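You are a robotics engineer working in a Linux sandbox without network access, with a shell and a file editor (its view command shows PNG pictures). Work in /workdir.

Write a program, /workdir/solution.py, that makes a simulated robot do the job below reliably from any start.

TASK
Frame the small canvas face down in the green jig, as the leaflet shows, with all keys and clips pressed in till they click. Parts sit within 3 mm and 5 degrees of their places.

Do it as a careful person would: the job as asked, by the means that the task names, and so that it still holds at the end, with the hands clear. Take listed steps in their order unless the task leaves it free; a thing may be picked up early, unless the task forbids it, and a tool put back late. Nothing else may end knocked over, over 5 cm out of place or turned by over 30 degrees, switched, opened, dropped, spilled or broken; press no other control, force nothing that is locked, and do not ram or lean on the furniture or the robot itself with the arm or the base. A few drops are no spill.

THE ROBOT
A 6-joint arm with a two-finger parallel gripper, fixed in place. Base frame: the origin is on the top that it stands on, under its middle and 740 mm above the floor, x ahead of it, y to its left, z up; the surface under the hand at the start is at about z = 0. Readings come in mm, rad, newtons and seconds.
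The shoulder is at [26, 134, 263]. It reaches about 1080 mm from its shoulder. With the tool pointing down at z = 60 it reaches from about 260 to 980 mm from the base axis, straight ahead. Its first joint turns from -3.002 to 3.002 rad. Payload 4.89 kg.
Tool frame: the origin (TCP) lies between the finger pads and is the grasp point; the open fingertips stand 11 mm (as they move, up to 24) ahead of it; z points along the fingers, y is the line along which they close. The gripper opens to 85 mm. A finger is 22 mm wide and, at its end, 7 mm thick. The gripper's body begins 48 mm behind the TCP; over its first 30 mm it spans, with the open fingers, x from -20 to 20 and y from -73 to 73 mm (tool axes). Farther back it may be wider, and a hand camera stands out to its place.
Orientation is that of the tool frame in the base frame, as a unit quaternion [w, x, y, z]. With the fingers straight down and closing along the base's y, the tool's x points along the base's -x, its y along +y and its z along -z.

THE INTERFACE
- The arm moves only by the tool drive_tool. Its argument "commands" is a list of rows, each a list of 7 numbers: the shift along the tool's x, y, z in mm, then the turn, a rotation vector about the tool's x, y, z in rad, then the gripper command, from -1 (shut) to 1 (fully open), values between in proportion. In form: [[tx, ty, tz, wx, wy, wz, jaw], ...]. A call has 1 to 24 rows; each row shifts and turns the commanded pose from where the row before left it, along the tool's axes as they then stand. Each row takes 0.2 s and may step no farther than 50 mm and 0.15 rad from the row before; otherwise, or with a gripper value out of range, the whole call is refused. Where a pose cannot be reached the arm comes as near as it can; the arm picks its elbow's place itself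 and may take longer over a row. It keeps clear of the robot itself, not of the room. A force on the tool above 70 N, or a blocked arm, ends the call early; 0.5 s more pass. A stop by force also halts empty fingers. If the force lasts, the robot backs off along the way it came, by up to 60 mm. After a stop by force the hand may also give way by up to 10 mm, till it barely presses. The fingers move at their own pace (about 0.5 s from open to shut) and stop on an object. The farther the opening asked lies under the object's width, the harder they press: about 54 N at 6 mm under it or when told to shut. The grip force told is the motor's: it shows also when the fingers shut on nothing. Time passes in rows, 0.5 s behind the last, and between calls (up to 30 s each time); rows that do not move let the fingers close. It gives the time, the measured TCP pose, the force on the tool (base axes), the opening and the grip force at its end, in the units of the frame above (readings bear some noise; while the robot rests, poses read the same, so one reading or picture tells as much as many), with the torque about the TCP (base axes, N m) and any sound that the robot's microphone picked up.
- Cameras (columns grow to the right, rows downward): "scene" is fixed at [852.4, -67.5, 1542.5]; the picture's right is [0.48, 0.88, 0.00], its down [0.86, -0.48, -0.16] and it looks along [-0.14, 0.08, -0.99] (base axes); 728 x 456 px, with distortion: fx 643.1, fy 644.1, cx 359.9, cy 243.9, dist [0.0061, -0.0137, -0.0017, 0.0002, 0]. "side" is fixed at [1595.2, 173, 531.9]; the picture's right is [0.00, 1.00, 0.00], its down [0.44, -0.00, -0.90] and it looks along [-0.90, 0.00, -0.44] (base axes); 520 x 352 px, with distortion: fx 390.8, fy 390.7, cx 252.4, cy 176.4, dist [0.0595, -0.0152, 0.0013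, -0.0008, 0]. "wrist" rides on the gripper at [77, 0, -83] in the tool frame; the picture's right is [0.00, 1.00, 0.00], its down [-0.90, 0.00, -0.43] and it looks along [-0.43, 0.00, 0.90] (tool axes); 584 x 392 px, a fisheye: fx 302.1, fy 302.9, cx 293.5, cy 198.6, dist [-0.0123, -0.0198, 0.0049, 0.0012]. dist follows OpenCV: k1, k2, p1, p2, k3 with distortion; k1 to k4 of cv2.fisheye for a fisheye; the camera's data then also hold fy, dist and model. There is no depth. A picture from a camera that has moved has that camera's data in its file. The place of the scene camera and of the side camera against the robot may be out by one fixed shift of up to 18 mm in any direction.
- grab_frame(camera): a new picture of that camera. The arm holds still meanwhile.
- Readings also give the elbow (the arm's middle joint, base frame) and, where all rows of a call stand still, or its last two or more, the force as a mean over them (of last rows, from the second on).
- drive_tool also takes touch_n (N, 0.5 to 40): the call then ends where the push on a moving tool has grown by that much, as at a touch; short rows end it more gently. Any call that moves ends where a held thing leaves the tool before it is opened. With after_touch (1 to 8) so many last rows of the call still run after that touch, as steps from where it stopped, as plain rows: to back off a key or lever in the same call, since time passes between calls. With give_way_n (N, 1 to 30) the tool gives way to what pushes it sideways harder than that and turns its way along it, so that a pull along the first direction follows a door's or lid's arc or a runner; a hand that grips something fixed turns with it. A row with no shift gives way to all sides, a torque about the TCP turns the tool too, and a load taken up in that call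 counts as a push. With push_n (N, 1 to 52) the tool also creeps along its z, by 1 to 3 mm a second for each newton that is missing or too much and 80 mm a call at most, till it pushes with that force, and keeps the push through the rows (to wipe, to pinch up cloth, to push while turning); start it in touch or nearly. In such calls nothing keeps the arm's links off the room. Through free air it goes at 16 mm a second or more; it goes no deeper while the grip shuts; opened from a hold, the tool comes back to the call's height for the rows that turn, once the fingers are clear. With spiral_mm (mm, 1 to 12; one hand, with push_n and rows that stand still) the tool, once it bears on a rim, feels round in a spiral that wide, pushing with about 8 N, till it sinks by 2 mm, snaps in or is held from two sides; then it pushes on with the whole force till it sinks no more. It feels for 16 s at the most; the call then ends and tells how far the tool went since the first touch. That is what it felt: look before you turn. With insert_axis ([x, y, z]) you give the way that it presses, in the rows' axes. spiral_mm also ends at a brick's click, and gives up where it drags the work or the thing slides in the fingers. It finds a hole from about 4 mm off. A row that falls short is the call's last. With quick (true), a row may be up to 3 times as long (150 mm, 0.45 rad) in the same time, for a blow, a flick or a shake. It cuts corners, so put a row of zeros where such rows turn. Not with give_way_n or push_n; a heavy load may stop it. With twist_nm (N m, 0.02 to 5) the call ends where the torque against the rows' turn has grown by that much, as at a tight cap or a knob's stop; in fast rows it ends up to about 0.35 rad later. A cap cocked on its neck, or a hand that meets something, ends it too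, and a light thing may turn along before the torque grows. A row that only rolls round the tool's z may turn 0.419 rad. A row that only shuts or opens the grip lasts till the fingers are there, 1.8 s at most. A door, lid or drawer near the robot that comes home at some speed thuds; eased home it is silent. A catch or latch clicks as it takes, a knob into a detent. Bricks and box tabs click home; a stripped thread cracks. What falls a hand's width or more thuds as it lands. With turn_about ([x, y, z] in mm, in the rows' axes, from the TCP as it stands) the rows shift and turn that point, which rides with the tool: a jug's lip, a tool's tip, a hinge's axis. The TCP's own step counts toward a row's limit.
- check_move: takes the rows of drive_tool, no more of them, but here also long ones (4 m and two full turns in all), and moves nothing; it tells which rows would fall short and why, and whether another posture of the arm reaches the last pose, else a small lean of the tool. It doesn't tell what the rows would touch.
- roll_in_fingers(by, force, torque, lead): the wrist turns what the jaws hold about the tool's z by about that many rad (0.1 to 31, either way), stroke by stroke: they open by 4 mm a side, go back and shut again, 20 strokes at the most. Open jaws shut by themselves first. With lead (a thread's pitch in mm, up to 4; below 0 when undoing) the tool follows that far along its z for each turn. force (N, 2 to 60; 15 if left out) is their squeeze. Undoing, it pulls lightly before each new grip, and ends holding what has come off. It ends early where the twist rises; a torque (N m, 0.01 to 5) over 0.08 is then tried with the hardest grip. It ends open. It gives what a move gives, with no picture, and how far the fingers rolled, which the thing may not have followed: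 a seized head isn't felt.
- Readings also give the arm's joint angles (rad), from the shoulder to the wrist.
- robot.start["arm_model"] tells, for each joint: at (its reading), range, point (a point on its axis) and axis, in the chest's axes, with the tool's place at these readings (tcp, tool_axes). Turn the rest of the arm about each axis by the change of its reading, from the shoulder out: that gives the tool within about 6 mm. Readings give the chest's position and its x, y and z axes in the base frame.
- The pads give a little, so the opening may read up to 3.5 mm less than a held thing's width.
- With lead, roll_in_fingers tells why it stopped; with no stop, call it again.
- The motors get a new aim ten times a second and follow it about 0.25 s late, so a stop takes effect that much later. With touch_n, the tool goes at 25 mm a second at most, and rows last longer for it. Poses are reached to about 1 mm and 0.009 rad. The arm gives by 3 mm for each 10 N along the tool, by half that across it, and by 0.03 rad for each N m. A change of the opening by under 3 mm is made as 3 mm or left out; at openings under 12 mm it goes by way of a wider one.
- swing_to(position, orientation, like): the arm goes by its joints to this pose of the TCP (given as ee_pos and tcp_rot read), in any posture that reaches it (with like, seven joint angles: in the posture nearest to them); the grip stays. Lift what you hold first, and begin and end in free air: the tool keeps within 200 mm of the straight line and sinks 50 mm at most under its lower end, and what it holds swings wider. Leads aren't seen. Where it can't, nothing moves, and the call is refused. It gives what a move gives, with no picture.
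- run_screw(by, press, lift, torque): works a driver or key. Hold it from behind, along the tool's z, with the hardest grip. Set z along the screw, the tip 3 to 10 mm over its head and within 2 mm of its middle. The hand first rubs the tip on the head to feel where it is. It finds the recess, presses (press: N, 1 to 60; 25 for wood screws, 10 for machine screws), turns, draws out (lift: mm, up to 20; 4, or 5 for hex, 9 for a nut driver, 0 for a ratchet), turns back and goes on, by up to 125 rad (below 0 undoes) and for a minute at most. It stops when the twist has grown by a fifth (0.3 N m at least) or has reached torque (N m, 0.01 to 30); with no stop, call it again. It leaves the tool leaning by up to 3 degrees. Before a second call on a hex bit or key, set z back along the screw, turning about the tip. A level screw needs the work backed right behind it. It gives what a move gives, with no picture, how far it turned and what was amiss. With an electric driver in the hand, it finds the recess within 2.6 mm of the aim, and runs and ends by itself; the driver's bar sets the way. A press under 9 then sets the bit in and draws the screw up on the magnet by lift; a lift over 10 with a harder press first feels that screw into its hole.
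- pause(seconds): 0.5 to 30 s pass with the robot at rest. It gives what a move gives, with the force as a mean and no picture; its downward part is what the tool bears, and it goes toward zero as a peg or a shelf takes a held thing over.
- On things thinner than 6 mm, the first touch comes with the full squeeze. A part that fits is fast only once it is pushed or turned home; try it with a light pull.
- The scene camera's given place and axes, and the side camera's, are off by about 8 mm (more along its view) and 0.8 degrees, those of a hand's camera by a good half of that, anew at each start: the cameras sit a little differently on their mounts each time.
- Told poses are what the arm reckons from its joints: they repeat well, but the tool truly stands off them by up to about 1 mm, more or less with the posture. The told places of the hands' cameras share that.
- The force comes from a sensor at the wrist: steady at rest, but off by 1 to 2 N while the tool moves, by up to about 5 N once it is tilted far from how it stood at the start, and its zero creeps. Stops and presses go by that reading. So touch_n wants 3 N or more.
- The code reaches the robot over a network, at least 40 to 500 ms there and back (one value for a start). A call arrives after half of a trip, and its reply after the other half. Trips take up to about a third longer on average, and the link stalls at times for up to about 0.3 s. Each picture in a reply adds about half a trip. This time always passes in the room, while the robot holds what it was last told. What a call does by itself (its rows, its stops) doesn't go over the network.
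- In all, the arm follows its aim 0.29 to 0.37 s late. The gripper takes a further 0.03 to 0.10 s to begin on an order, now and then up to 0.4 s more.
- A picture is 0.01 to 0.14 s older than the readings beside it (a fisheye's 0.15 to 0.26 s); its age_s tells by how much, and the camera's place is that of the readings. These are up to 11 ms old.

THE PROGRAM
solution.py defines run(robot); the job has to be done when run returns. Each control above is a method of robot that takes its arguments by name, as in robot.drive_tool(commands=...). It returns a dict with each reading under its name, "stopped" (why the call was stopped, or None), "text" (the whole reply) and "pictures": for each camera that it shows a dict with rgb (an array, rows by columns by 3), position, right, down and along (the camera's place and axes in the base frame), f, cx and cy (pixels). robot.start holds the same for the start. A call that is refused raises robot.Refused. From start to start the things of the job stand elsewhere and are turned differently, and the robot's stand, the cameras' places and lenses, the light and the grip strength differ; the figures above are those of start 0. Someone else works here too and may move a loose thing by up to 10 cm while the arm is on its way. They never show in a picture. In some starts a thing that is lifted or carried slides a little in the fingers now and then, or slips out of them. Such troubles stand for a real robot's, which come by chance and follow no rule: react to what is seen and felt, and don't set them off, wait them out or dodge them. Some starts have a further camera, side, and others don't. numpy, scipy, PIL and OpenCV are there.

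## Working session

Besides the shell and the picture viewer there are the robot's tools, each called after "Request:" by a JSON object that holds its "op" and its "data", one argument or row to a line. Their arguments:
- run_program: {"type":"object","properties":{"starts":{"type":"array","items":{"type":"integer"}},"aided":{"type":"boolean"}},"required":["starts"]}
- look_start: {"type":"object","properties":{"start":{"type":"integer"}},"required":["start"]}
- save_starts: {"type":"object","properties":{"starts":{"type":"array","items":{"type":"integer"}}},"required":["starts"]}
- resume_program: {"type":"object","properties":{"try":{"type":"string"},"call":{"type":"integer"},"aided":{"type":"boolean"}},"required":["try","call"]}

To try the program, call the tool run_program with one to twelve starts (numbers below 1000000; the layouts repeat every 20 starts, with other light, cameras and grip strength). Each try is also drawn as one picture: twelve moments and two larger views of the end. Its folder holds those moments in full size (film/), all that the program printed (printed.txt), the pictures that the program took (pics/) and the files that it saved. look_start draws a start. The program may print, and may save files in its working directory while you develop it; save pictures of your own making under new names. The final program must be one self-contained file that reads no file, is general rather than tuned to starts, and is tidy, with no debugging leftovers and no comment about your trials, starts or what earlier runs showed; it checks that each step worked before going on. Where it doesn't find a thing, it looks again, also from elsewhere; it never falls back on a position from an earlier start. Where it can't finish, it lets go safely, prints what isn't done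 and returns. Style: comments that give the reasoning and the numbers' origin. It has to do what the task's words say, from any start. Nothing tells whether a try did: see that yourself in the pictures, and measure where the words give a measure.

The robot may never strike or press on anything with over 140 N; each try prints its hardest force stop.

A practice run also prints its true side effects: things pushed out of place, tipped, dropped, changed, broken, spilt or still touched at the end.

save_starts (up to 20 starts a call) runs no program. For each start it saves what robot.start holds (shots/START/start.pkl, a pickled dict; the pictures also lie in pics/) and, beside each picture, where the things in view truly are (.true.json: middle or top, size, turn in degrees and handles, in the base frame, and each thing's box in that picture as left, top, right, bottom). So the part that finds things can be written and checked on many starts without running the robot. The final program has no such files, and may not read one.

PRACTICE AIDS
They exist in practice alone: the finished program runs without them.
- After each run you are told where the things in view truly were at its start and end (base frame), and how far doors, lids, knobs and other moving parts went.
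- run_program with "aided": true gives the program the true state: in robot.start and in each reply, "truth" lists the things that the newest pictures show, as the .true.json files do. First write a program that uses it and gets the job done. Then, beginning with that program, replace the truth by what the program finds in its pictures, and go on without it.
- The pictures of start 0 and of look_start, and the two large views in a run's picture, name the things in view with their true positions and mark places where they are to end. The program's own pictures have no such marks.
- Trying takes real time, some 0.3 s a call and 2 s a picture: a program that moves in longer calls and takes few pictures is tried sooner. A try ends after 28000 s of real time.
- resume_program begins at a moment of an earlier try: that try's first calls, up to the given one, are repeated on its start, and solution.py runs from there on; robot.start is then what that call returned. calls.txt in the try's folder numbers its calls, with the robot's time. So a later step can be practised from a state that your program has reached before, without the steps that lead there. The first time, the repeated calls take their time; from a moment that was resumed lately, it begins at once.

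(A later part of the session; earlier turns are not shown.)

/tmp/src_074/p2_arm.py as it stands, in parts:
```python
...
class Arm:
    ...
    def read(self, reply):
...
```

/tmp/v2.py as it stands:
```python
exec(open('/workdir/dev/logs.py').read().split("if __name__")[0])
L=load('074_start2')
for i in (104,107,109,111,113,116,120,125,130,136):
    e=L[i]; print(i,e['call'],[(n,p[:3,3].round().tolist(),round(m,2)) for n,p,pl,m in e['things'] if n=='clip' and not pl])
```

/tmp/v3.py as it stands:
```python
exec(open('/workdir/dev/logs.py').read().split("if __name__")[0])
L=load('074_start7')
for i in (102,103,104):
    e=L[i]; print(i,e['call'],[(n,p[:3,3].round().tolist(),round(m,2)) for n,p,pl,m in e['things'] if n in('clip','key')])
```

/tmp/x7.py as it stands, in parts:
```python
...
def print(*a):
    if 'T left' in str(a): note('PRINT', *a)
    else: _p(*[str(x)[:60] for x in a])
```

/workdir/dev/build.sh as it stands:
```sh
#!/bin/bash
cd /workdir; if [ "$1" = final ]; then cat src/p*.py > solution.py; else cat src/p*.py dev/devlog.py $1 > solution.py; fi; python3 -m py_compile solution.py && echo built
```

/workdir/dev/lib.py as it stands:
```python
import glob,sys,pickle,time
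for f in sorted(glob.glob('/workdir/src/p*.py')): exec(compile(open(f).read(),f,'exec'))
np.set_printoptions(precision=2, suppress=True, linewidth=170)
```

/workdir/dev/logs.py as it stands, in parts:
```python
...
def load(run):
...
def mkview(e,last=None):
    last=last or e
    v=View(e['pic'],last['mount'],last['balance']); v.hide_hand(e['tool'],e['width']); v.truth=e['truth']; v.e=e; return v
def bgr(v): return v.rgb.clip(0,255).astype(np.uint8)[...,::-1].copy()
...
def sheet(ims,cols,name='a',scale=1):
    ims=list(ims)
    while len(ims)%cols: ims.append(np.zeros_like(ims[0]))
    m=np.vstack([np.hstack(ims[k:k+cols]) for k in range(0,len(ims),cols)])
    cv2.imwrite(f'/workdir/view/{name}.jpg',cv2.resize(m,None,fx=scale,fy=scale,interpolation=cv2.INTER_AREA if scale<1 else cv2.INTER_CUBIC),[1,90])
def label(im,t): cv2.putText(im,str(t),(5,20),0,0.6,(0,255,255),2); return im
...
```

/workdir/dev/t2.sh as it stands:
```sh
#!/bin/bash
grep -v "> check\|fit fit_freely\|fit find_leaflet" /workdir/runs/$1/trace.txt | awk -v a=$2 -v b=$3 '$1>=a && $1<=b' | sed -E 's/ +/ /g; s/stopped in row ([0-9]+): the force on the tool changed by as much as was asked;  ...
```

Request:
{"op": "run_program", "data": {
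  "starts": [21,23,25,26,28,29,30,33,35,27]
}}

```text
start 21: the program ran to its end; ended at 1651 s after 1084 calls; force stops 0; side effects: none; picture: runs/079_start21/film.png
truly, at the start (base frame, mm): long frame moulding middle [392.0, -24.0, 12.0], turned 141.0 degrees; short frame moulding middle [331.0, -181.0, 12.0], turned 136.0 degrees; long frame moulding middle [345.0, -98.0, 12.0], turned -42.0 degrees; short frame moulding middle [276.0, -253.0, 12.0], turned -35.0 degrees; small canvas middle [886.0, 344.0, 9.0], turned 44.0 degrees; dovetail key middle [693.0, 319.0, 8.0], turned 103.0 degrees; canvas clip middle [662.0, 358.0, 7.0], turned 154.0 degrees; dovetail key middle [737.0, 271.0, 8.0], turned 137.0 degrees; canvas clip middle [955.0, 524.0, 7.0], turned -43.0 degrees; dovetail key middle [605.0, 370.0, 8.0], turned 84.0 degrees; canvas clip middle [636.0, 527.0, 7.0], turned -133.0 degrees; dovetail key middle [826.0, 623.0, 8.0], turned 102.0 degrees; canvas clip middle [501.0, 332.0, 7.0], turned -67.0 degrees
truly, at the end (base frame, mm): long frame moulding middle [524.0, 184.0, 24.0], turned -135.0 degrees; short frame moulding middle [693.0, 206.0, 24.0], turned 135.0 degrees; long frame moulding middle [671.0, 36.0, 24.0], turned 45.0 degrees; short frame moulding middle [503.0, 14.0, 24.0], turned -45.0 degrees; small canvas middle [597.0, 109.0, 27.0], turned 45.0 degrees; dovetail key middle [619.0, 284.0, 28.0], turned -45.0 degrees; canvas clip middle [665.0, 42.0, 37.0], turned 45.0 degrees; dovetail key middle [576.0, -65.0, 28.0], turned 137.0 degrees; canvas clip middle [686.0, 200.0, 37.0], turned 135.0 degrees; dovetail key middle [771.0, 131.0, 28.0], turned 45.0 degrees; canvas clip middle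 [530.0, 178.0, 37.0], turned -134.0 degrees; dovetail key middle [424.0, 89.0, 28.0], turned -135.0 degrees; canvas clip middle [509.0, 20.0, 37.0], turned -46.0 degrees; leaflet middle [333.0, 372.0, 133.0], turned 45.0 degrees; clip holder middle [728.0, 488.0, 8.0], turned 45.0 degrees
[c842 p94] trying again: what seemed to be a clip does not look like one
[c988 p109] trying again: a clip was not where it had been
[c1084 p118] the canvas is framed
[c1084 p118] robot 1650 s, real 1766 s, cpu 140 s

start 23: the program ran to its end; ended at 2312 s after 1326 calls; force stops 0; side effects: none; picture: runs/079_start23/film.png
truly, at the start (base frame, mm): long frame moulding middle [409.0, -15.0, 12.0], turned 137.0 degrees; short frame moulding middle [318.0, -176.0, 12.0], turned 132.0 degrees; long frame moulding middle [323.0, -67.0, 12.0], turned -49.0 degrees; short frame moulding middle [231.0, -244.0, 12.0], turned -58.0 degrees; small canvas middle [865.0, 347.0, 9.0], turned 44.0 degrees; dovetail key middle [492.0, 309.0, 8.0], turned 71.0 degrees; canvas clip middle [455.0, 497.0, 7.0], turned 23.0 degrees; dovetail key middle [551.0, 406.0, 8.0], turned -131.0 degrees; canvas clip middle [796.0, 489.0, 7.0], turned -42.0 degrees; dovetail key middle [684.0, 315.0, 8.0], turned 42.0 degrees; canvas clip middle [612.0, 654.0, 7.0], turned 99.0 degrees; dovetail key middle [837.0, 634.0, 8.0], turned -113.0 degrees; canvas clip middle [927.0, 541.0, 7.0], turned -34.0 degrees; leaflet middle [297.0, 334.0, 133.0], turned 48.0 degrees
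truly, at the end (base frame, mm): long frame moulding middle [637.0, 71.0, 24.0], turned 45.0 degrees; short frame moulding middle [658.0, 240.0, 24.0], turned 135.0 degrees; long frame moulding middle [489.0, 219.0, 24.0], turned -135.0 degrees; short frame moulding middle [468.0, 50.0, 24.0], turned -45.0 degrees; small canvas middle [562.0, 145.0, 27.0], turned 45.0 degrees; dovetail key middle [542.0, -29.0, 28.0], turned -45.0 degrees; canvas clip middle [631.0, 77.0, 37.0], turned 45.0 degrees; dovetail key middle [737.0, 166.0, 28.0], turned 45.0 degrees; canvas clip middle [495.0, 213.0, 37.0], turned -135.0 degrees; dovetail key middle [584.0, 319.0, 28.0], turned -46.0 degrees; canvas clip middle [474.0, 56.0, 37.0], turned -45.0 degrees; dovetail key middle [389.0, 124.0, 28.0], turned -134.0 degrees; canvas clip middle [652.0, 234.0, 37.0], turned 135.0 degrees; leaflet middle [296.0, 336.0, 133.0], turned 48.0 degrees
[c138 p23] trying again: a long moulding did not go into its place
[c203 p30] trying again: a long moulding was not where it had been
[c225 p32] trying again: no clear way
[c630 p76] trying again: a key was not where it had been
[c1326 p148] the canvas is framed
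[c1326 p148] robot 2311 s, real 2280 s, cpu 201 s

start 25: the program ran to its end; ended at 1585 s after 1038 calls; force stops 0; side effects: none; picture: runs/079_start25/film.png
truly, at the start (base frame, mm): long frame moulding middle [418.0, -32.0, 12.0], turned -43.0 degrees; short frame moulding middle [366.0, -205.0, 12.0], turned 141.0 degrees; long frame moulding middle [402.0, -109.0, 12.0], turned -44.0 degrees; short frame moulding middle [215.0, -228.0, 12.0], turned -40.0 degrees; small canvas middle [917.0, 346.0, 9.0], turned 39.0 degrees; dovetail key middle [494.0, 330.0, 8.0], turned -20.0 degrees; canvas clip middle [762.0, 434.0, 7.0], turned -97.0 degrees; dovetail key middle [715.0, 293.0, 8.0], turned 30.0 degrees; canvas clip middle [597.0, 450.0, 7.0], turned 140.0 degrees; dovetail key middle [545.0, 588.0, 8.0], turned -75.0 degrees; canvas clip middle [566.0, 529.0, 7.0], turned -126.0 degrees; dovetail key middle [694.0, 334.0, 8.0], turned 135.0 degrees; canvas clip middle [788.0, 644.0, 7.0], turned -57.0 degrees; leaflet middle [337.0, 370.0, 133.0], turned 45.0 degrees
truly, at the end (base frame, mm): long frame moulding middle [671.0, 36.0, 24.0], turned 45.0 degrees; short frame moulding middle [693.0, 206.0, 24.0], turned 135.0 degrees; long frame moulding middle [524.0, 184.0, 24.0], turned -135.0 degrees; short frame moulding middle [502.0, 14.0, 24.0], turned -45.0 degrees; small canvas middle [597.0, 110.0, 27.0], turned -135.0 degrees; dovetail key middle [576.0, -64.0, 28.0], turned -43.0 degrees; canvas clip middle [529.0, 178.0, 37.0], turned -137.0 degrees; dovetail key middle [771.0, 131.0, 28.0], turned 45.0 degrees; canvas clip middle [687.0, 199.0, 37.0], turned 137.0 degrees; dovetail key middle [424.0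, 89.0, 28.0], turned 45.0 degrees; canvas clip middle [665.0, 42.0, 37.0], turned 45.0 degrees; dovetail key middle [619.0, 284.0, 28.0], turned 135.0 degrees; canvas clip middle [509.0, 20.0, 37.0], turned -46.0 degrees; leaflet middle [335.0, 372.0, 133.0], turned 45.0 degrees; clip holder middle [728.0, 488.0, 8.0], turned 45.0 degrees
[c1038 p109] the canvas is framed
[c1038 p109] robot 1585 s, real 1613 s, cpu 109 s

start 26: the program ran to its end; ended at 1552 s after 1054 calls; force stops 0; side effects: none; picture: runs/079_start26/film.png
truly, at the start (base frame, mm): long frame moulding middle [292.0, 162.0, 12.0], turned -178.0 degrees; short frame moulding middle [379.0, 12.0, 12.0], turned -179.0 degrees; long frame moulding middle [339.0, 84.0, 12.0], turned -4.0 degrees; short frame moulding middle [389.0, -88.0, 12.0], turned 17.0 degrees; small canvas middle [430.0, 815.0, 9.0], turned -66.0 degrees; dovetail key middle [512.0, 633.0, 8.0], turned -28.0 degrees; canvas clip middle [434.0, 635.0, 7.0], turned -68.0 degrees; dovetail key middle [331.0, 621.0, 8.0], turned 121.0 degrees; canvas clip middle [237.0, 875.0, 7.0], turned -157.0 degrees; dovetail key middle [20.0, 736.0, 8.0], turned 114.0 degrees; canvas clip middle [141.0, 499.0, 7.0], turned 57.0 degrees; dovetail key middle [241.0, 665.0, 8.0], turned -160.0 degrees; canvas clip middle [267.0, 721.0, 7.0], turned -75.0 degrees; leaflet middle [-24.0, 400.0, 133.0], turned 90.0 degrees; clip holder middle [170.0, 760.0, 8.0], turned 90.0 degrees
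truly, at the end (base frame, mm): long frame moulding middle [240.0, 400.0, 24.0], turned -90.0 degrees; short frame moulding middle [345.0, 535.0, 24.0], turned -180.0 degrees; long frame moulding middle [450.0, 400.0, 24.0], turned 90.0 degrees; short frame moulding middle [345.0, 266.0, 24.0], turned 0.0 degrees; small canvas middle [344.0, 399.0, 27.0], turned 90.0 degrees; dovetail key middle [237.0, 538.0, 28.0], turned 0.0 degrees; canvas clip middle [249.0, 400.0, 37.0], turned -90.0 degrees; dovetail key middle [237.0, 262.0, 28.0], turned 90.0 degrees; canvas clip middle [345.0, 274.0, 37.0], turned 0.0 degrees; dovetail key middle [453.0, 538.0, 28.0], turned 90.0 degrees; canvas clip middle [441.0, 400.0, 37.0], turned 90.0 degrees; dovetail key middle [453.0, 262.0, 28.0], turned -179.0 degrees; canvas clip middle [345.0, 526.0, 37.0], turned 179.0 degrees; leaflet middle [-25.0, 401.0, 133.0], turned 90.0 degrees; clip holder middle [169.0, 760.0, 8.0], turned 91.0 degrees
[c931 p93] trying again: a clip was not where it had been
[c1054 p106] the canvas is framed
[c1054 p106] robot 1552 s, real 1624 s, cpu 138 s

start 28: the program ran to its end; ended at 1982 s after 1206 calls; force stops 0; side effects: none; picture: runs/079_start28/film.png
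truly, at the start (base frame, mm): long frame moulding middle [458.0, -78.0, 12.0], turned 139.0 degrees; short frame moulding middle [324.0, -170.0, 12.0], turned 135.0 degrees; long frame moulding middle [373.0, -101.0, 12.0], turned -47.0 degrees; short frame moulding middle [258.0, -190.0, 12.0], turned 135.0 degrees; small canvas middle [949.0, 349.0, 9.0], turned -134.0 degrees; dovetail key middle [564.0, 381.0, 8.0], turned -139.0 degrees; canvas clip middle [840.0, 450.0, 7.0], turned -178.0 degrees; dovetail key middle [848.0, 92.0, 8.0], turned 33.0 degrees; canvas clip middle [568.0, 531.0, 7.0], turned 95.0 degrees; dovetail key middle [852.0, 221.0, 8.0], turned -155.0 degrees; canvas clip middle [699.0, 353.0, 7.0], turned -19.0 degrees; dovetail key middle [870.0, 568.0, 8.0], turned 118.0 degrees; canvas clip middle [636.0, 612.0, 7.0], turned -162.0 degrees; leaflet middle [315.0, 259.0, 133.0], turned 49.0 degrees; clip holder middle [728.0, 488.0, 8.0], turned 45.0 degrees
truly, at the end (base frame, mm): long frame moulding middle [524.0, 183.0, 24.0], turned -135.0 degrees; short frame moulding middle [693.0, 205.0, 24.0], turned 135.0 degrees; long frame moulding middle [672.0, 36.0, 24.0], turned 45.0 degrees; short frame moulding middle [503.0, 14.0, 24.0], turned -45.0 degrees; small canvas middle [598.0, 109.0, 27.0], turned -135.0 degrees; dovetail key middle [619.0, 284.0, 28.0], turned 134.0 degrees; canvas clip middle [530.0, 178.0, 37.0], turned -135.0 degrees; dovetail key middle [772.0, 131.0, 28.0], turned 45.0 degrees; canvas clip middle [687.0, 199.0, 37.0], turned 134.0 degrees; dovetail key middle [577.0, -64.0, 28.0], turned 135.0 degrees; canvas clip middle [666.0, 42.0, 37.0], turned 45.0 degrees; dovetail key middle [424.0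, 88.0, 28.0], turned 46.0 degrees; canvas clip middle [509.0, 20.0, 37.0], turned -45.0 degrees; leaflet middle [313.0, 261.0, 133.0], turned 49.0 degrees
[c202 p30] trying again: stopped in row 4: the held thing left the tool; the commande
[c891 p98] trying again: the jaws did not close on a clip as they should
[c1070 p114] trying again: stopped in row 8: the held thing left the tool; the commande
[c1206 p126] the canvas is framed
[c1206 p126] robot 1982 s, real 2001 s, cpu 151 s

start 29: the program ran to its end; ended at 1772 s after 1110 calls; force stops 0; side effects: none; picture: runs/079_start29/film.png
truly, at the start (base frame, mm): long frame moulding middle [323.0, 272.0, 12.0], turned -10.0 degrees; short frame moulding middle [352.0, 109.0, 12.0], turned 180.0 degrees; long frame moulding middle [377.0, 184.0, 12.0], turned 2.0 degrees; short frame moulding middle [393.0, 43.0, 12.0], turned 4.0 degrees; small canvas middle [465.0, 872.0, 9.0], turned -89.0 degrees; dovetail key middle [290.0, 965.0, 8.0], turned 119.0 degrees; canvas clip middle [176.0, 461.0, 7.0], turned 30.0 degrees; dovetail key middle [233.0, 748.0, 8.0], turned 12.0 degrees; canvas clip middle [-17.0, 777.0, 7.0], turned 113.0 degrees; dovetail key middle [290.0, 804.0, 8.0], turned 73.0 degrees; canvas clip middle [71.0, 694.0, 7.0], turned 67.0 degrees; dovetail key middle [277.0, 900.0, 8.0], turned -75.0 degrees; canvas clip middle [98.0, 755.0, 7.0], turned -10.0 degrees
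truly, at the end (base frame, mm): long frame moulding middle [450.0, 501.0, 24.0], turned 90.0 degrees; short frame moulding middle [346.0, 635.0, 24.0], turned -180.0 degrees; long frame moulding middle [241.0, 501.0, 24.0], turned -90.0 degrees; short frame moulding middle [346.0, 366.0, 24.0], turned 0.0 degrees; small canvas middle [346.0, 500.0, 27.0], turned -90.0 degrees; dovetail key middle [238.0, 363.0, 28.0], turned 90.0 degrees; canvas clip middle [250.0, 501.0, 37.0], turned -90.0 degrees; dovetail key middle [238.0, 638.0, 28.0], turned 0.0 degrees; canvas clip middle [346.0, 375.0, 37.0], turned 0.0 degrees; dovetail key middle [454.0, 363.0, 28.0], turned 1.0 degrees; canvas clip middle [346.0, 627.0, 37.0], turned -179.0 degrees; dovetail key middle [453.0, 639.0, 28.0], turned -90.0 degrees; canvas clip middle [441.0, 501.0, 37.0], turned 90.0 degrees; leaflet middle [2.0, 427.0, 133.0], turned 96.0 degrees
[c1110 p107] the canvas is framed
[c1110 p107] robot 1771 s, real 1815 s, cpu 135 s

start 30: the program ran to its end; ended at 1751 s after 1172 calls; force stops 1, the hardest at 70 N; side effects: none; picture: runs/079_start30/film.png
truly, at the start (base frame, mm): long frame moulding middle [369.0, 240.0, 12.0], turned 51.0 degrees; short frame moulding middle [289.0, -138.0, 12.0], turned 133.0 degrees; long frame moulding middle [310.0, -18.0, 12.0], turned -57.0 degrees; short frame moulding middle [249.0, -217.0, 12.0], turned -41.0 degrees; small canvas middle [870.0, 380.0, 9.0], turned -132.0 degrees; dovetail key middle [774.0, 237.0, 8.0], turned -179.0 degrees; canvas clip middle [861.0, 606.0, 7.0], turned -4.0 degrees; dovetail key middle [502.0, 389.0, 8.0], turned -122.0 degrees; canvas clip middle [705.0, 640.0,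 7.0], turned -41.0 degrees; dovetail key middle [759.0, 499.0, 8.0], turned 124.0 degrees; canvas clip middle [675.0, 396.0, 7.0], turned -92.0 degrees; dovetail key middle [549.0, 493.0, 8.0], turned -57.0 degrees; canvas clip middle [733.0, 441.0, 7.0], turned -138.0 degrees; leaflet middle [280.0, 373.0, 133.0], turned 44.0 degrees
truly, at the end (base frame, mm): long frame moulding middle [488.0, 218.0, 24.0], turned -135.0 degrees; short frame moulding middle [467.0, 49.0, 24.0], turned -45.0 degrees; long frame moulding middle [636.0, 71.0, 24.0], turned 45.0 degrees; short frame moulding middle [658.0, 240.0, 24.0], turned 135.0 degrees; small canvas middle [562.0, 144.0, 27.0], turned -135.0 degrees; dovetail key middle [583.0, 318.0, 28.0], turned 135.0 degrees; canvas clip middle [473.0, 55.0, 37.0], turned -45.0 degrees; dovetail key middle [736.0, 166.0, 28.0], turned 45.0 degrees; canvas clip middle [652.0, 233.0, 37.0], turned 136.0 degrees; dovetail key middle [541.0, -30.0, 28.0], turned -45.0 degrees; canvas clip middle [630.0, 77.0, 37.0], turned 43.0 degrees; dovetail key middle [388.0, 123.0, 28.0], turned -135.0 degrees; canvas clip middle [494.0, 212.0, 37.0], turned -135.0 degrees; leaflet middle [280.0, 373.0, 133.0], turned 44.0 degrees; clip holder middle [693.0, 523.0, 8.0], turned 45.0 degrees
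[c209 p31] trying again: a short moulding was not where it had been
[c218 p33] trying again: a short moulding was not where it had been
[c1086 p123] trying again: stopped in row 16: the held thing left the tool; the command
[c1172 p131] the canvas is framed
[c1172 p131] robot 1751 s, real 1838 s, cpu 151 s

start 33: the program ran to its end; ended at 1983 s after 1446 calls; force stops 0; side effects: none; picture: runs/079_start33/film.png
truly, at the start (base frame, mm): long frame moulding middle [462.0, -79.0, 12.0], turned 131.0 degrees; short frame moulding middle [351.0, -198.0, 12.0], turned 132.0 degrees; long frame moulding middle [398.0, -130.0, 12.0], turned -45.0 degrees; short frame moulding middle [271.0, -259.0, 12.0], turned 130.0 degrees; small canvas middle [867.0, 304.0, 9.0], turned -42.0 degrees; dovetail key middle [686.0, 369.0, 8.0], turned 55.0 degrees; canvas clip middle [636.0, 651.0, 7.0], turned 11.0 degrees; dovetail key middle [666.0, 535.0, 8.0], turned 84.0 degrees; canvas clip middle [559.0, 305.0, 7.0], turned -41.0 degrees; dovetail key middle [970.0, 490.0, 8.0], turned 59.0 degrees; canvas clip middle [613.0, 479.0, 7.0], turned -46.0 degrees; dovetail key middle [879.0, 529.0, 8.0], turned 126.0 degrees; canvas clip middle [599.0, 350.0, 7.0], turned -172.0 degrees
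truly, at the end (base frame, mm): long frame moulding middle [523.0, 184.0, 24.0], turned -135.0 degrees; short frame moulding middle [502.0, 14.0, 24.0], turned -45.0 degrees; long frame moulding middle [672.0, 36.0, 24.0], turned 45.0 degrees; short frame moulding middle [693.0, 205.0, 24.0], turned 135.0 degrees; small canvas middle [597.0, 109.0, 27.0], turned -135.0 degrees; dovetail key middle [576.0, -65.0, 28.0], turned -45.0 degrees; canvas clip middle [687.0, 199.0, 37.0], turned 135.0 degrees; dovetail key middle [619.0, 284.0, 28.0], turned -45.0 degrees; canvas clip middle [529.0, 178.0, 37.0], turned -134.0 degrees; dovetail key middle [423.0, 88.0, 28.0], turned 45.0 degrees; canvas clip middle [508.0, 20.0, 37.0], turned -46.0 degrees; dovetail key middle [772.0, 131.0, 28.0], turned 45.0 degrees; canvas clip middle [666.0, 42.0, 37.0], turned 43.0 degrees; leaflet middle [370.0, 331.0, 133.0], turned 47.0 degrees
[c166 p27] trying again: a short moulding was not where it had been
[c1134 p134] trying again: stopped in row 7: the held thing left the tool; the commande
[c1446 p159] the canvas is framed
[c1446 p159] robot 1983 s, real 2123 s, cpu 191 s

start 35: the program ran to its end; ended at 2190 s after 1260 calls; force stops 0; side effects: none; picture: runs/079_start35/film.png
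truly, at the start (base frame, mm): long frame moulding middle [397.0, -14.0, 12.0], turned 129.0 degrees; short frame moulding middle [335.0, -175.0, 12.0], turned 127.0 degrees; long frame moulding middle [404.0, -133.0, 12.0], turned -46.0 degrees; short frame moulding middle [259.0, -264.0, 12.0], turned -28.0 degrees; small canvas middle [913.0, 327.0, 9.0], turned 39.0 degrees; dovetail key middle [809.0, 464.0, 8.0], turned 96.0 degrees; canvas clip middle [569.0, 348.0, 7.0], turned -99.0 degrees; dovetail key middle [879.0, 576.0, 8.0], turned 123.0 degrees; canvas clip middle [789.0, 221.0, 7.0], turned -120.0 degrees; dovetail key middle [850.0, 144.0, 8.0], turned -17.0 degrees; canvas clip middle [581.0, 575.0, 7.0], turned -160.0 degrees; dovetail key middle [585.0, 451.0, 8.0], turned -129.0 degrees; canvas clip middle [502.0, 301.0, 7.0], turned 24.0 degrees; leaflet middle [298.0, 316.0, 133.0], turned 45.0 degrees
truly, at the end (base frame, mm): long frame moulding middle [523.0, 184.0, 24.0], turned -135.0 degrees; short frame moulding middle [693.0, 205.0, 24.0], turned 135.0 degrees; long frame moulding middle [672.0, 36.0, 24.0], turned 45.0 degrees; short frame moulding middle [502.0, 15.0, 24.0], turned -45.0 degrees; small canvas middle [596.0, 109.0, 27.0], turned -135.0 degrees; dovetail key middle [576.0, -64.0, 28.0], turned -44.0 degrees; canvas clip middle [666.0, 42.0, 37.0], turned 45.0 degrees; dovetail key middle [423.0, 89.0, 28.0], turned 44.0 degrees; canvas clip middle [529.0, 178.0, 37.0], turned -134.0 degrees; dovetail key middle [772.0, 131.0, 28.0], turned -135.0 degrees; canvas clip middle [687.0, 199.0, 37.0], turned 134.0 degrees; dovetail key middle [619.0, 284.0, 28.0], turned 135.0 degrees; canvas clip middle [508.0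, 20.0, 37.0], turned -48.0 degrees; leaflet middle [296.0, 316.0, 133.0], turned 44.0 degrees; clip holder middle [728.0, 488.0, 8.0], turned 45.0 degrees
[c1150 p123] trying again: stopped in row 5: the held thing left the tool; the commande
[c1183 p128] trying again: a clip was not where it had been
[c1260 p136] the canvas is framed
[c1260 p136] robot 2190 s, real 2187 s, cpu 167 s

start 27: the program ran to its end; ended at 2351 s after 1303 calls; force stops 0; side effects: frame key3 on the floor; picture: runs/079_start27/film.png
truly, at the start (base frame, mm): long frame moulding middle [356.0, 168.0, 12.0], turned -173.0 degrees; short frame moulding middle [339.0, -2.0, 12.0], turned 179.0 degrees; long frame moulding middle [378.0, 75.0, 12.0], turned -5.0 degrees; short frame moulding middle [379.0, -104.0, 12.0], turned -16.0 degrees; small canvas middle [400.0, 809.0, 9.0], turned 91.0 degrees; dovetail key middle [477.0, 635.0, 8.0], turned -69.0 degrees; canvas clip middle [149.0, 414.0, 7.0], turned -80.0 degrees; dovetail key middle [279.0, 799.0, 8.0], turned 97.0 degrees; canvas clip middle [53.0, 695.0, 7.0], turned -40.0 degrees; dovetail key middle [153.0, 566.0, 8.0], turned -16.0 degrees; canvas clip middle [173.0, 744.0, 17.0], turned 74.0 degrees; dovetail key middle [209.0, 833.0, 8.0], turned -75.0 degrees; canvas clip middle [292.0, 618.0, 7.0], turned -93.0 degrees
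truly, at the end (base frame, mm): long frame moulding middle [240.0, 401.0, 24.0], turned -90.0 degrees; short frame moulding middle [345.0, 266.0, 24.0], turned 0.0 degrees; long frame moulding middle [450.0, 401.0, 24.0], turned 90.0 degrees; short frame moulding middle [345.0, 535.0, 24.0], turned -180.0 degrees; small canvas middle [400.0, 809.0, 9.0], turned 91.0 degrees; dovetail key middle [453.0, 262.0, 28.0], turned 180.0 degrees; canvas clip middle [149.0, 414.0, 7.0], turned -80.0 degrees; dovetail key middle [453.0, 539.0, 28.0], turned 91.0 degrees; canvas clip middle [53.0, 695.0, 7.0], turned -40.0 degrees; dovetail key middle [237.0, 538.0, 28.0], turned 0.0 degrees; canvas clip middle [173.0, 744.0, 17.0], turned 74.0 degrees; dovetail key middle [365.0, 1039.0, -730.0], turned 98.0 degrees; canvas clip middle [292.0, 618.0, 7.0], turned -93.0 degrees; leaflet middle [-12.0, 402.0, 133.0], turned 90.0 degrees
[c229 p31] trying again: stopped in row 5: the held thing left the tool; the commande
[c389 p44] trying again: the jaws did not close on a key as they should
[c491 p58] trying again: a key was not where it had been
[c553 p73] trying again: a key was not where it had been
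[c569 p77] trying again: a key was not where it had been
[c577 p79] trying again: a key was not where it had been
[c644 p94] trying again: there is no room to drag a key
[c755 p121] trying again: a key was not where it had been
[c763 p123] trying again: a key was not where it had been
[c771 p125] trying again: a key was not where it had been
[c779 p127] trying again: a key was not where it had been
[c817 p136] trying again: a key was not where it had been
[c891 p154] trying again: a key was not where it had been
[c965 p172] trying again: a key was not where it had been
[c1039 p190] trying again: a key was not where it had been
[c1113 p208] trying again: a key was not where it had been
[c1121 p210] trying again: a key was not where it had been
[c1129 p212] trying again: a key was not where it had been
[c1203 p230] trying again: a key was not where it had been
[c1211 p232] trying again: a key was not where it had been
[c1219 p234] trying again: a key was not where it had been
[c1299 p252] trying again: a key was not where it had been
[c1299 p252] giving up: a key was not where it had been
[c1303 p253] not done: key, canvas, clip, clip, clip, clip
[c1303 p253] robot 2351 s, real 2428 s, cpu 445 s
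```

```bash
cd /workdir; bash dev/t2.sh 079_start27 380 500 150 | grep -v "fit \|recover" | head -50; echo; grep -n -B6 -A3 "70 N" runs/079_start30/trace.txt | cut -c1-190; echo;  bash dev/t2.sh 079_start23 95 240 150 | grep -v "recover" | head -60
```

```text
389 p44 PRINT trying again: the jaws did not close on a key as they should
389 p44 fill <seat key [ 138. -108.]>
393 p45 stands_on_foot <key [433. 136. 8.] m0.99 f0>
393 p45 take <key [433. 136. 8.] m0.99 f0> <g o32 w0.41>
397 p46 close_on <key [432. 136. 8.] m0.99 f0> <g o32 w0.41>
401 p46 = [432.4 136.2 8. ]/60.3 F [ 0.23 -0.96 0.56] M [0.11 0.11 0.07] w 19.9
404 p46 PRINT trying again: T left the tool
405 p46 > thud, thud [449.2 534.7 108.2] [-0.9 0.3 -0.4]
405 p46 search_near 
410 p47 fill <seat key [ 138. -108.]>
418 p49 stands_on_foot <key [346. 111. 8.] m0.99 f0>
427 p51 foot True [1, 1] [0. 0. 1.]
427 p51 take <key [346. 111. 8.] m0.99 f0> <g o32 w0.95>
433 p52 close_on <key [346. 111. 8.] m0.99 f0> <g o32 w0.95>
445 p52 = [346.3 111.4 8. ]/60.2 F [-0.99 -1.14 0.72] M [ 0.11 -0.1 0. ] w 19.9
449 p53 sink [ 138.1 -107.9 37. ]/45.6 14.0 0.5 
455 p53 = True [ 138.6 -107.7 37.9]/45.4 F [-0.6 -0.5 1.5] M [ 0.06 -0.08 0.02] w 19.9
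457 p53 press <seat key [ 138. -108.]> 
469 p53 > snap [452.1 538.7 59.3] [-5.9 -5.5 19.8]
470 p53 = -0.700 F [-0.2 -0.7 0.3] M [ 0.11 -0.02 -0.01] w 0.0
470 p53 fill <seat key [-138. 108.]>
491 p58 PRINT trying again: a key was not where it had been
491 p58 fill <seat key [-138. 108.]>

193- 711   1057 p92    close_on <key [-240.  -60.    8.] m0.99 f0> <g o32 w0.95>
194- 723   1071 p92     =  [-240.   -59.6    8. ]/-14.4 F [0.35 0.06 0.03] M [0.   0.06 0.01] w 20.0
195- 727   1076 p93    fit set_key 1.00 [ 0.1 -0.4  0.   0.   0.  -0. ]
196- 727   1076 p93   sink [-137.3  108.8   37. ]/44.9 14.0 0.5  
197- 733   1085 p93      >  stopped in row 10: the force on the tool changed by as much as was asked; t [389.7 123.3  68.6] [ 0.2 -0.4  0.3]
198- 734   1087 p93      >  stopped in row 8: the force on the tool changed by as much as was asked; th [389.7 123.5  68.3] [ 0.5 -0.3  0.1]
199: 735   1089 p93      >  stopped in row 3: the force on the tool passed its limit at 70 N (the readi [390.  123.9  60.3] [ 0.9 -0.4  0.4]
200- 735   1089 p93    = True [-136.4  108.2   35.7]/44.9 F [ 0.09 -0.33  1.74] M [ 0.07  0.1  -0.02] w 20.0
201- 737   1091 p93   press <seat key [-138.  108.]> 
202- 741   1097 p93      >  stopped in row 8: the force on the tool changed by as much as was asked; th [387.9 123.7  61. ] [0.5 0.  0.5]

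95 p21 fit take 0.85 [-0. -0.9 0. 0. 0. 0.1]
95 p21 close_on <long moulding [-220. -4. 12.] m0.96 f0> <g o46 w1.22>
102 p21 = [-217.1 -4.3 0. ]/92.4 F [0.01 0.52 0.61] M [0.19 0.26 0.07] w 33.9
102 p21 lay_moulding [ 0. 108. 12.]/180.0
106 p22 fit bring 0.85 [ 0. 0.2 0.5 -0. -0.2 -0.1]
106 p22 fit bring 0.00 [ 0. -0. 0. -0. -0. 0.]
119 p22 = False [ -0.6 109.6 15.7]/-179.7 F [-2.3 -1.3 11.1] M [ 0. -0.08 0.01] w 33.9
120 p22 lay_moulding [ 0. 108. 12.]/180.0
124 p23 fit bring 0.85 [-0. 0.6 0.6 -0. -3.2 0.1]
124 p23 fit bring 0.00 [ 0. -0. 0. -0. -0. -0.]
137 p23 = False [ -1.5 109.9 15.6]/-179.6 F [-1.4 -1.2 11.2] M [ 0.15 -0.13 0.2 ] w 33.9
138 p23 PRINT trying again: a long moulding did not go into its place
139 p23 set_down [340. 260. 0.]/-180.0
144 p24 fit bring 0.79 [-0.1 0.5 0.2 -0.1 -9.3 0.6]
144 p24 fit bring 0.00 [ 0. 0. 0. 0. 0. -0.]
150 p24 > TOUCH r7 [612.3 563.8 37.1] [ 0.4 0.5 -0.9]
152 p24 fill <seat long moulding [ 0. 108.]>
157 p25 take <long moulding [-319. 19. 12.] m0.85 f0> <g o46 w0.94>
162 p26 fit take 1.00 [-0. 0.8 0. 0. 0. -0. ]
162 p26 close_on <long moulding [-318. 19. 12.] m0.85 f0> <g o46 w0.94>
170 p26 = [-322. 19.6 0. ]/-94.4 F [0.49 0.69 1.09] M [-0.08 0.05 0.03] w 33.9
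170 p26 lay_moulding [ 0. 108. 12.]/180.0
174 p27 fit bring 0.94 [-0.9 0.3 1.4 -0. 0.5 -0. ]
174 p27 fit bring 0.75 [-0.9 0.3 1.8 -0. -0. 0. ]
188 p27 = True [ 0.2 108.5 12.6]/180.0 F [ 0.2 0.1 -1.2] M [-0.01 0. -0.02] w 33.9
195 p28 fit check_frame 0.94 [-0.4 -0. 0. 0. 0. -0.2]
195 p28 fill <seat long moulding [ 0. -108.]>
199 p29 search_near 
203 p30 PRINT trying again: a long moulding was not where it had been
203 p30 fill <seat long moulding [ 0. -108.]>
207 p31 take <long moulding [277. 250. 12.] m0.79 f0> <g o46 w1.22>
213 p32 fit take 1.00 [-0.7 0.2 0. 0. 0. -0. ]
213 p32 close_on <long moulding [278. 250. 12.] m0.79 f0> <g o46 w1.22>
225 p32 = [277.4 253.8 0. ]/-177.0 F [-0.06 -0.13 0.79] M [-0.08 -0.01 -0.01] w 33.9
225 p32 lay_moulding [ 0. -108. 12.]/0.0
225 p32 PRINT trying again: no clear way
226 p32 set_down [340. 260. 0.]/-177.0
230 p33 fit bring 1.00 [ 0.6 0.4 0.4 0. -0.3 0. ]
230 p33 fit bring 0.75 [ 2.6 0.5 1. -0. -3.8 0.7]
238 p33 fill <seat long moulding [ 0. -108.]>
```

```bash
cd /workdir && bash dev/t2.sh 079_start27 255 392 170 | grep -v "recover" | head -50; export OMP_NUM_THREADS=1; sed "s/074_start2/079_start27/; s/(104,107.*):/(36,38,40,42,43,44,46,47,48,53):/; s/n=='clip' and not pl/n=='key'/; s/round(m,2)/float(round(m,2))/" /tmp/v2.py > /tmp/v3.py; python3 /tmp/v3.py
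```

```text
255 p35 fit bring 0.94 [-1.9 -0.3 1.2 0. -0.2 -0.1]
255 p35 fit bring 0.86 [-1. -0.4 0.4 -0. -0.2 -0.1]
269 p35 = True [-137.2 -0.6 12.8]/-90.1 F [-0.5 -0.7 -1.1] M [ 0.09 -0.05 0.02] w 34.0
276 p36 fit check_frame 0.74 [-0.7 -0.4 0. 0. 0. 0. ]
276 p36 fit check_frame 0.87 [ 0.4 -0.5 0. 0. 0. -0.1]
276 p36 fit check_frame 0.75 [ 0.6 -0.2 0. 0. 0. -0.1]
276 p36 fit check_frame 0.76 [-0.4 0.3 0. 0. 0. 0. ]
276 p36 fit check_frame 0.86 [ 0.2 0. 0. 0. 0. -0. ]
276 p36 fill <seat key [138. 108.]>
280 p37 stands_on_foot <key [166. 192. 8.] m0.99 f0>
280 p37 take <key [166. 192. 8.] m0.99 f0> <g o32 w0.95>
285 p38 fit take 0.96 [ 0. 0.3 0. 0. 0. -0.1]
285 p38 fit take 0.97 [-0. -0.2 0. 0. 0. 0.2]
285 p38 close_on <key [166. 192. 8.] m0.99 f0> <g o32 w0.95>
295 p38 = [166.3 192.1 8. ]/-61.0 F [ 0.09 -0.31 0.53] M [-0.01 0.02 0.01] w 19.9
299 p39 fit set_key 1.00 [-0.1 0.7 0. 0. 0. -0.3]
299 p39 sink [138.7 108.6 37. ]/-45.3 14.0 0.5 
305 p39 = True [139.1 108.3 37.9]/-45.6 F [ 0.7 -1. 0.1] M [0.14 0.09 0.02] w 19.9
307 p39 press <seat key [138. 108.]> 
319 p39 > snap [236.3 538.3 59.3] [-3.5 -6.8 21. ]
320 p39 = -0.700 F [-0.3 -0.5 -0.7] M [ 0.07 -0.04 0. ] w 0.0
320 p39 fill <seat key [-138. -108.]>
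324 p40 stands_on_foot <key [ 236. -132. 8.] m0.99 f0>
324 p40 take <key [ 236. -132. 8.] m0.99 f0> <g o32 w0.95>
329 p41 fit take 0.99 [-0.2 0.7 0. 0. 0. 0.5]
329 p41 fit take 0.97 [ 0.1 -0.4 0. 0. 0. -0.3]
329 p41 close_on <key [ 235. -132. 8.] m0.99 f0> <g o32 w0.95>
341 p41 = [ 235.2 -132.1 8. ]/65.6 F [-0.11 -0.59 0.32] M [0.01 0.01 0.01] w 19.9
345 p42 fit set_key 1.00 [ 0.2 0.8 0. 0. 0. -0.3]
345 p42 sink [-137.1 -107.5 37. ]/-45.3 14.0 0.5 
351 p42 = True [-137.5 -107.2 38.5]/-45.2 F [-0.1 -0.6 -0.1] M [ 0.08 -0.01 0.02] w 19.9
353 p42 press <seat key [-138. -108.]> 
365 p42 > snap [452.7 262.8 59.4] [-6.4 -2.8 23.2]
366 p42 = -0.600 F [-0.7 -0.3 -0.1] M [ 0.04 -0.08 0. ] w 0.0
366 p42 fill <seat key [ 138. -108.]>
370 p43 stands_on_foot <key [399. 66. 8.] m0.99 f0>
370 p43 take <key [399. 66. 8.] m0.99 f0> <g o32 w0.69>
375 p44 fit take 0.96 [-0.1 0.7 0. 0. 0. -0.7]
375 p44 fit take 0.96 [ 0.1 -0.4 0. 0. 0. 0.5]
375 p44 close_on <key [398. 66. 8.] m0.99 f0> <g o32 w0.69>
389 p44 PRINT trying again: the jaws did not close on a key as they should
389 p44 fill <seat key [ 138. -108.]>
36 280 [('key', [152.0, 566.0, 8.0], 0.98), ('key', [476.0, 636.0, 8.0], 0.98), ('key', [208.0, 833.0, 8.0], 0.98), ('key', [278.0, 798.0, 8.0], 0.98)]
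38 299 [('key', [152.0, 566.0, 8.0], 0.95), ('key', [476.0, 636.0, 8.0], 0.98), ('key', [208.0, 833.0, 8.0], 0.98), ('key', [278.0, 798.0, 8.0], 0.98)]
40 329 [('key', [236.0, 538.0, 28.0], 0.95), ('key', [476.0, 635.0, 8.0], 0.99), ('key', [208.0, 833.0, 8.0], 0.98), ('key', [278.0, 798.0, 8.0], 0.98)]
42 370 [('key', [236.0, 538.0, 28.0], 0.95), ('key', [452.0, 262.0, 28.0], 0.95), ('key', [208.0, 833.0, 8.0], 0.98), ('key', [278.0, 798.0, 8.0], 0.98)]
43 375 [('key', [236.0, 538.0, 28.0], 0.95), ('key', [452.0, 262.0, 28.0], 0.95), ('key', [208.0, 832.0, 8.0], 0.98), ('key', [278.0, 798.0, 8.0], 0.99)]
44 393 [('key', [236.0, 538.0, 28.0], 0.95), ('key', [452.0, 262.0, 28.0], 0.95), ('key', [208.0, 832.0, 8.0], 0.98), ('key', [278.0, 798.0, 8.0], 0.99)]
46 410 [('key', [236.0, 538.0, 28.0], 0.95), ('key', [452.0, 262.0, 28.0], 0.95), ('key', [278.0, 798.0, 8.0], 0.99), ('key', [233.0, 747.0, 8.0], 0.98)]
47 414 [('key', [236.0, 538.0, 28.0], 0.95), ('key', [452.0, 262.0, 28.0], 0.95), ('key', [278.0, 798.0, 8.0], 0.99), ('key', [233.0, 747.0, 8.0], 0.98)]
48 418 [('key', [236.0, 538.0, 28.0], 0.95), ('key', [452.0, 262.0, 28.0], 0.95), ('key', [278.0, 798.0, 8.0], 0.99), ('key', [233.0, 747.0, 8.0], 0.98)]
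53 475 [('key', [236.0, 538.0, 28.0], 0.95), ('key', [452.0, 262.0, 28.0], 0.95), ('key', [452.0, 538.0, 28.0], 0.95)]
```

```bash
cd /workdir && export OMP_NUM_THREADS=1; cat > /tmp/v1.py <<'E'
exec(open('/workdir/dev/logs.py').read().split("if __name__")[0])
ims=[]
L=load('079_start27')
for i in (42,43,44,45,46,47):
    e=L[i]; print(i,e['call'],e['tool'][:3,3].round(1),e['tool'][:3,2].round(2),e['tool'][:3,1].round(2),e['width'])
    ims.append(label(bgr(mkview(e)),f"{i} c{e['call']}"))
sheet(ims,3,scale=.8)
E
python3 /tmp/v1.py; sed -n 375,406p runs/079_start27/calls.txt | tr '\n' ';'
```

```text
42 370 [314.7 765.4  82.9] [-0.22  0.22 -0.95] [ 0.71  0.7  -0.  ] 0.0
43 375 [277.9 798.5  51.3] [-0.  0. -1.] [-0.78  0.62  0.  ] 31.9
44 393 [254.9 820.3  80.9] [-0.3   0.08 -0.95] [0.26 0.97 0.  ] 31.9
45 397 [207.4 829.7  54.2] [ 0.13  0.23 -0.96] [-0.86  0.5   0.01] 31.9
46 410 [485.  569.5 237.5] [-0.22 -0.22 -0.95] [-0.7   0.71 -0.  ] 85.3
47 414 [476.2 561.6 103.3] [-0.06 -0.06 -1.  ] [-0.7   0.71 -0.  ] 85.3
375 625.3 s grab_frame;376 626.8 s drive_tool;377 628.1 s drive_tool;378 629.3 s drive_tool;379 630.5 s drive_tool;380 631.7 s drive_tool;381 634.0 s drive_tool;382 635.4 s drive_tool;383 636.5 s drive_tool;384 637.8 s drive_tool;385 639.0 s drive_tool;386 640.2 s drive_tool;387 641.6 s drive_tool;388 643.0 s drive_tool;389 644.4 s drive_tool;390 645.0 s check_move;391 649.2 s drive_tool;392 650.4 s drive_tool;393 650.8 s grab_frame;394 653.4 s check_move;395 657.8 s drive_tool;396 659.0 s drive_tool;397 659.3 s grab_frame;398 660.9 s drive_tool;399 663.1 s drive_tool;400 664.5 s drive_tool;401 665.9 s drive_tool;402 666.3 s check_move;403 670.7 s drive_tool;404 672.1 s drive_tool;405 673.5 s drive_tool;406 675.1 s drive_tool;
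```

View /workdir/view/a.jpg

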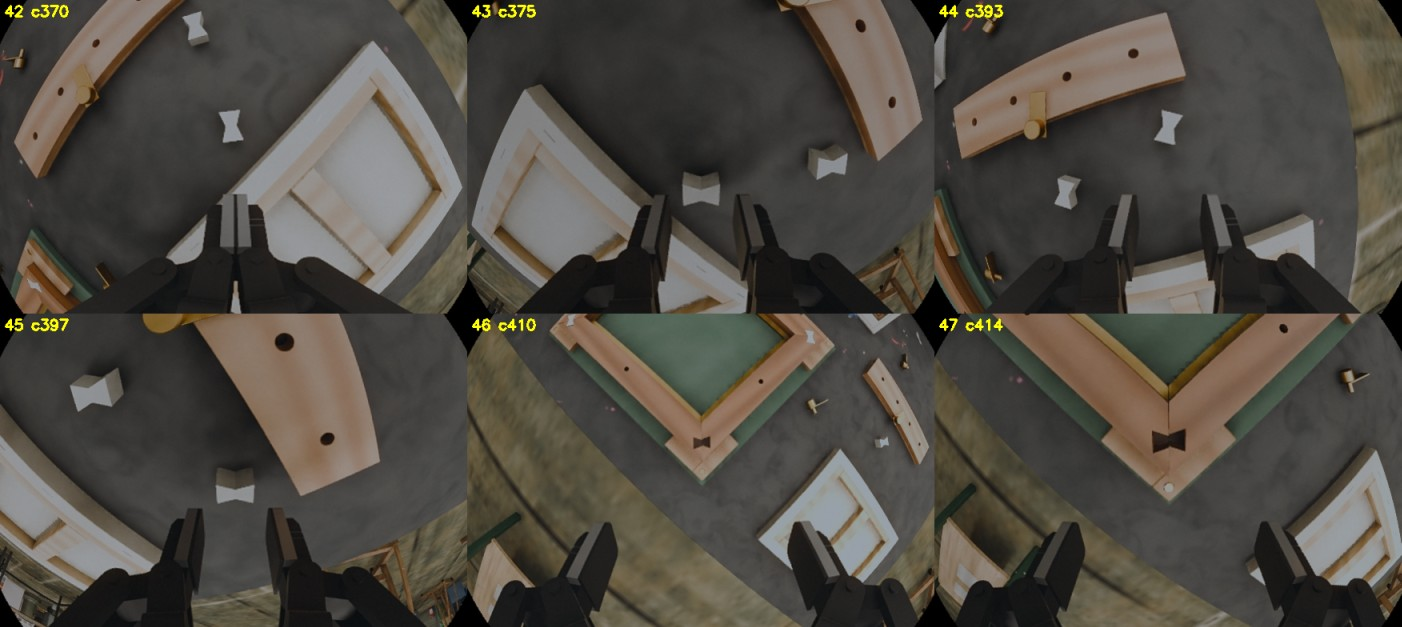

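```bash
cd /workdir && dev/build.sh final && awk 'length>120' solution.py | wc -l && cp solution.py /tmp/final_080.py && rm -rf /tmp/src_080 && cp -r src /tmp/src_080 && diff /tmp/final_075.py solution.py; grep -n -i "open(\|pickle\|truth\|imwrite\|start [0-9]\|trial\|debug\|TODO" solution.py; python3 -m pyflakes solution.py 2>&1 | head
```

```text
built
0
1975a1976,2002
>     def drag(self, part):
>         """A small part that lies against another, or in a nook, may defy both camera and jaws.
>         The shut fingertips come down on it and draw it 40 mm toward the open. If they meet
>         nothing there, it was a splash of paint."""
>         arm = self.arm
>         part.best = 0.0  # whatever comes of this, it has to be seen anew
>         spot = np.r_[part.point[:2], self.ground_at(part.point) + 10]  # keys and clips lie 14 mm high
>         heap = [t for t in self.loose(KEYS) + self.loose(CLIPS) if norm(t.point - spot) < 35]
>         walls = [box for box in self.boxes(part) if box.pose[2, 3] + box.extent[2] > spot[2] - 9]
>         way = max(circle(0, 0, 40, 0, 12), key=lambda way: on_bench(self.jig, spot + way, 30) * np.min(
>             [box.gap(spot + np.outer([0.4, 0.7, 1], way)) for box in walls], 0).sum())
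>         tools = np.array([hand_pose(spot + off * way + finger_reach(0) * UP, yaw)
>                           for off, yaw in lattice([0, 0.15], np.radians(range(0, 360, 15)))])
>         room = np.min([self.room(shift(*step) @ tools, 0, self.boxes(*heap)) for step in (0 * way, way, 30 * UP)], 0)
>         if room.max() < 0:
>             raise Failed(f"there is no room to drag a {part.kind.name}")
>         self.set_jaws(0)
>         self.travel(raised(tools[np.minimum(room, 2).argmax()], 30))
>         touched = arm.nudge(-35 * UP, 3, touch_n=4)
>         if touched:
>             arm.push(6)
>             arm.nudge(way, 3, touch_n=12)
>         arm.lift_off(30)
>         if touched:
>             self.things = [thing for thing in self.things if thing not in heap]
>             self.search_near(spot)
> 
2249a2277,2279
>             if part.kind.small and part.failures >= 3 and part.best > 0.7:
>                 self.drag(part)
>                 continue
2230:        if plan or not self.seat_is_open(part, seat, boxes):
2234:    def seat_is_open(self, part, seat, boxes):
2245:            return self.can_take(part, boxes, rough) and self.seat_is_open(part, seat, boxes)
python3.13: No module named pyflakes
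```

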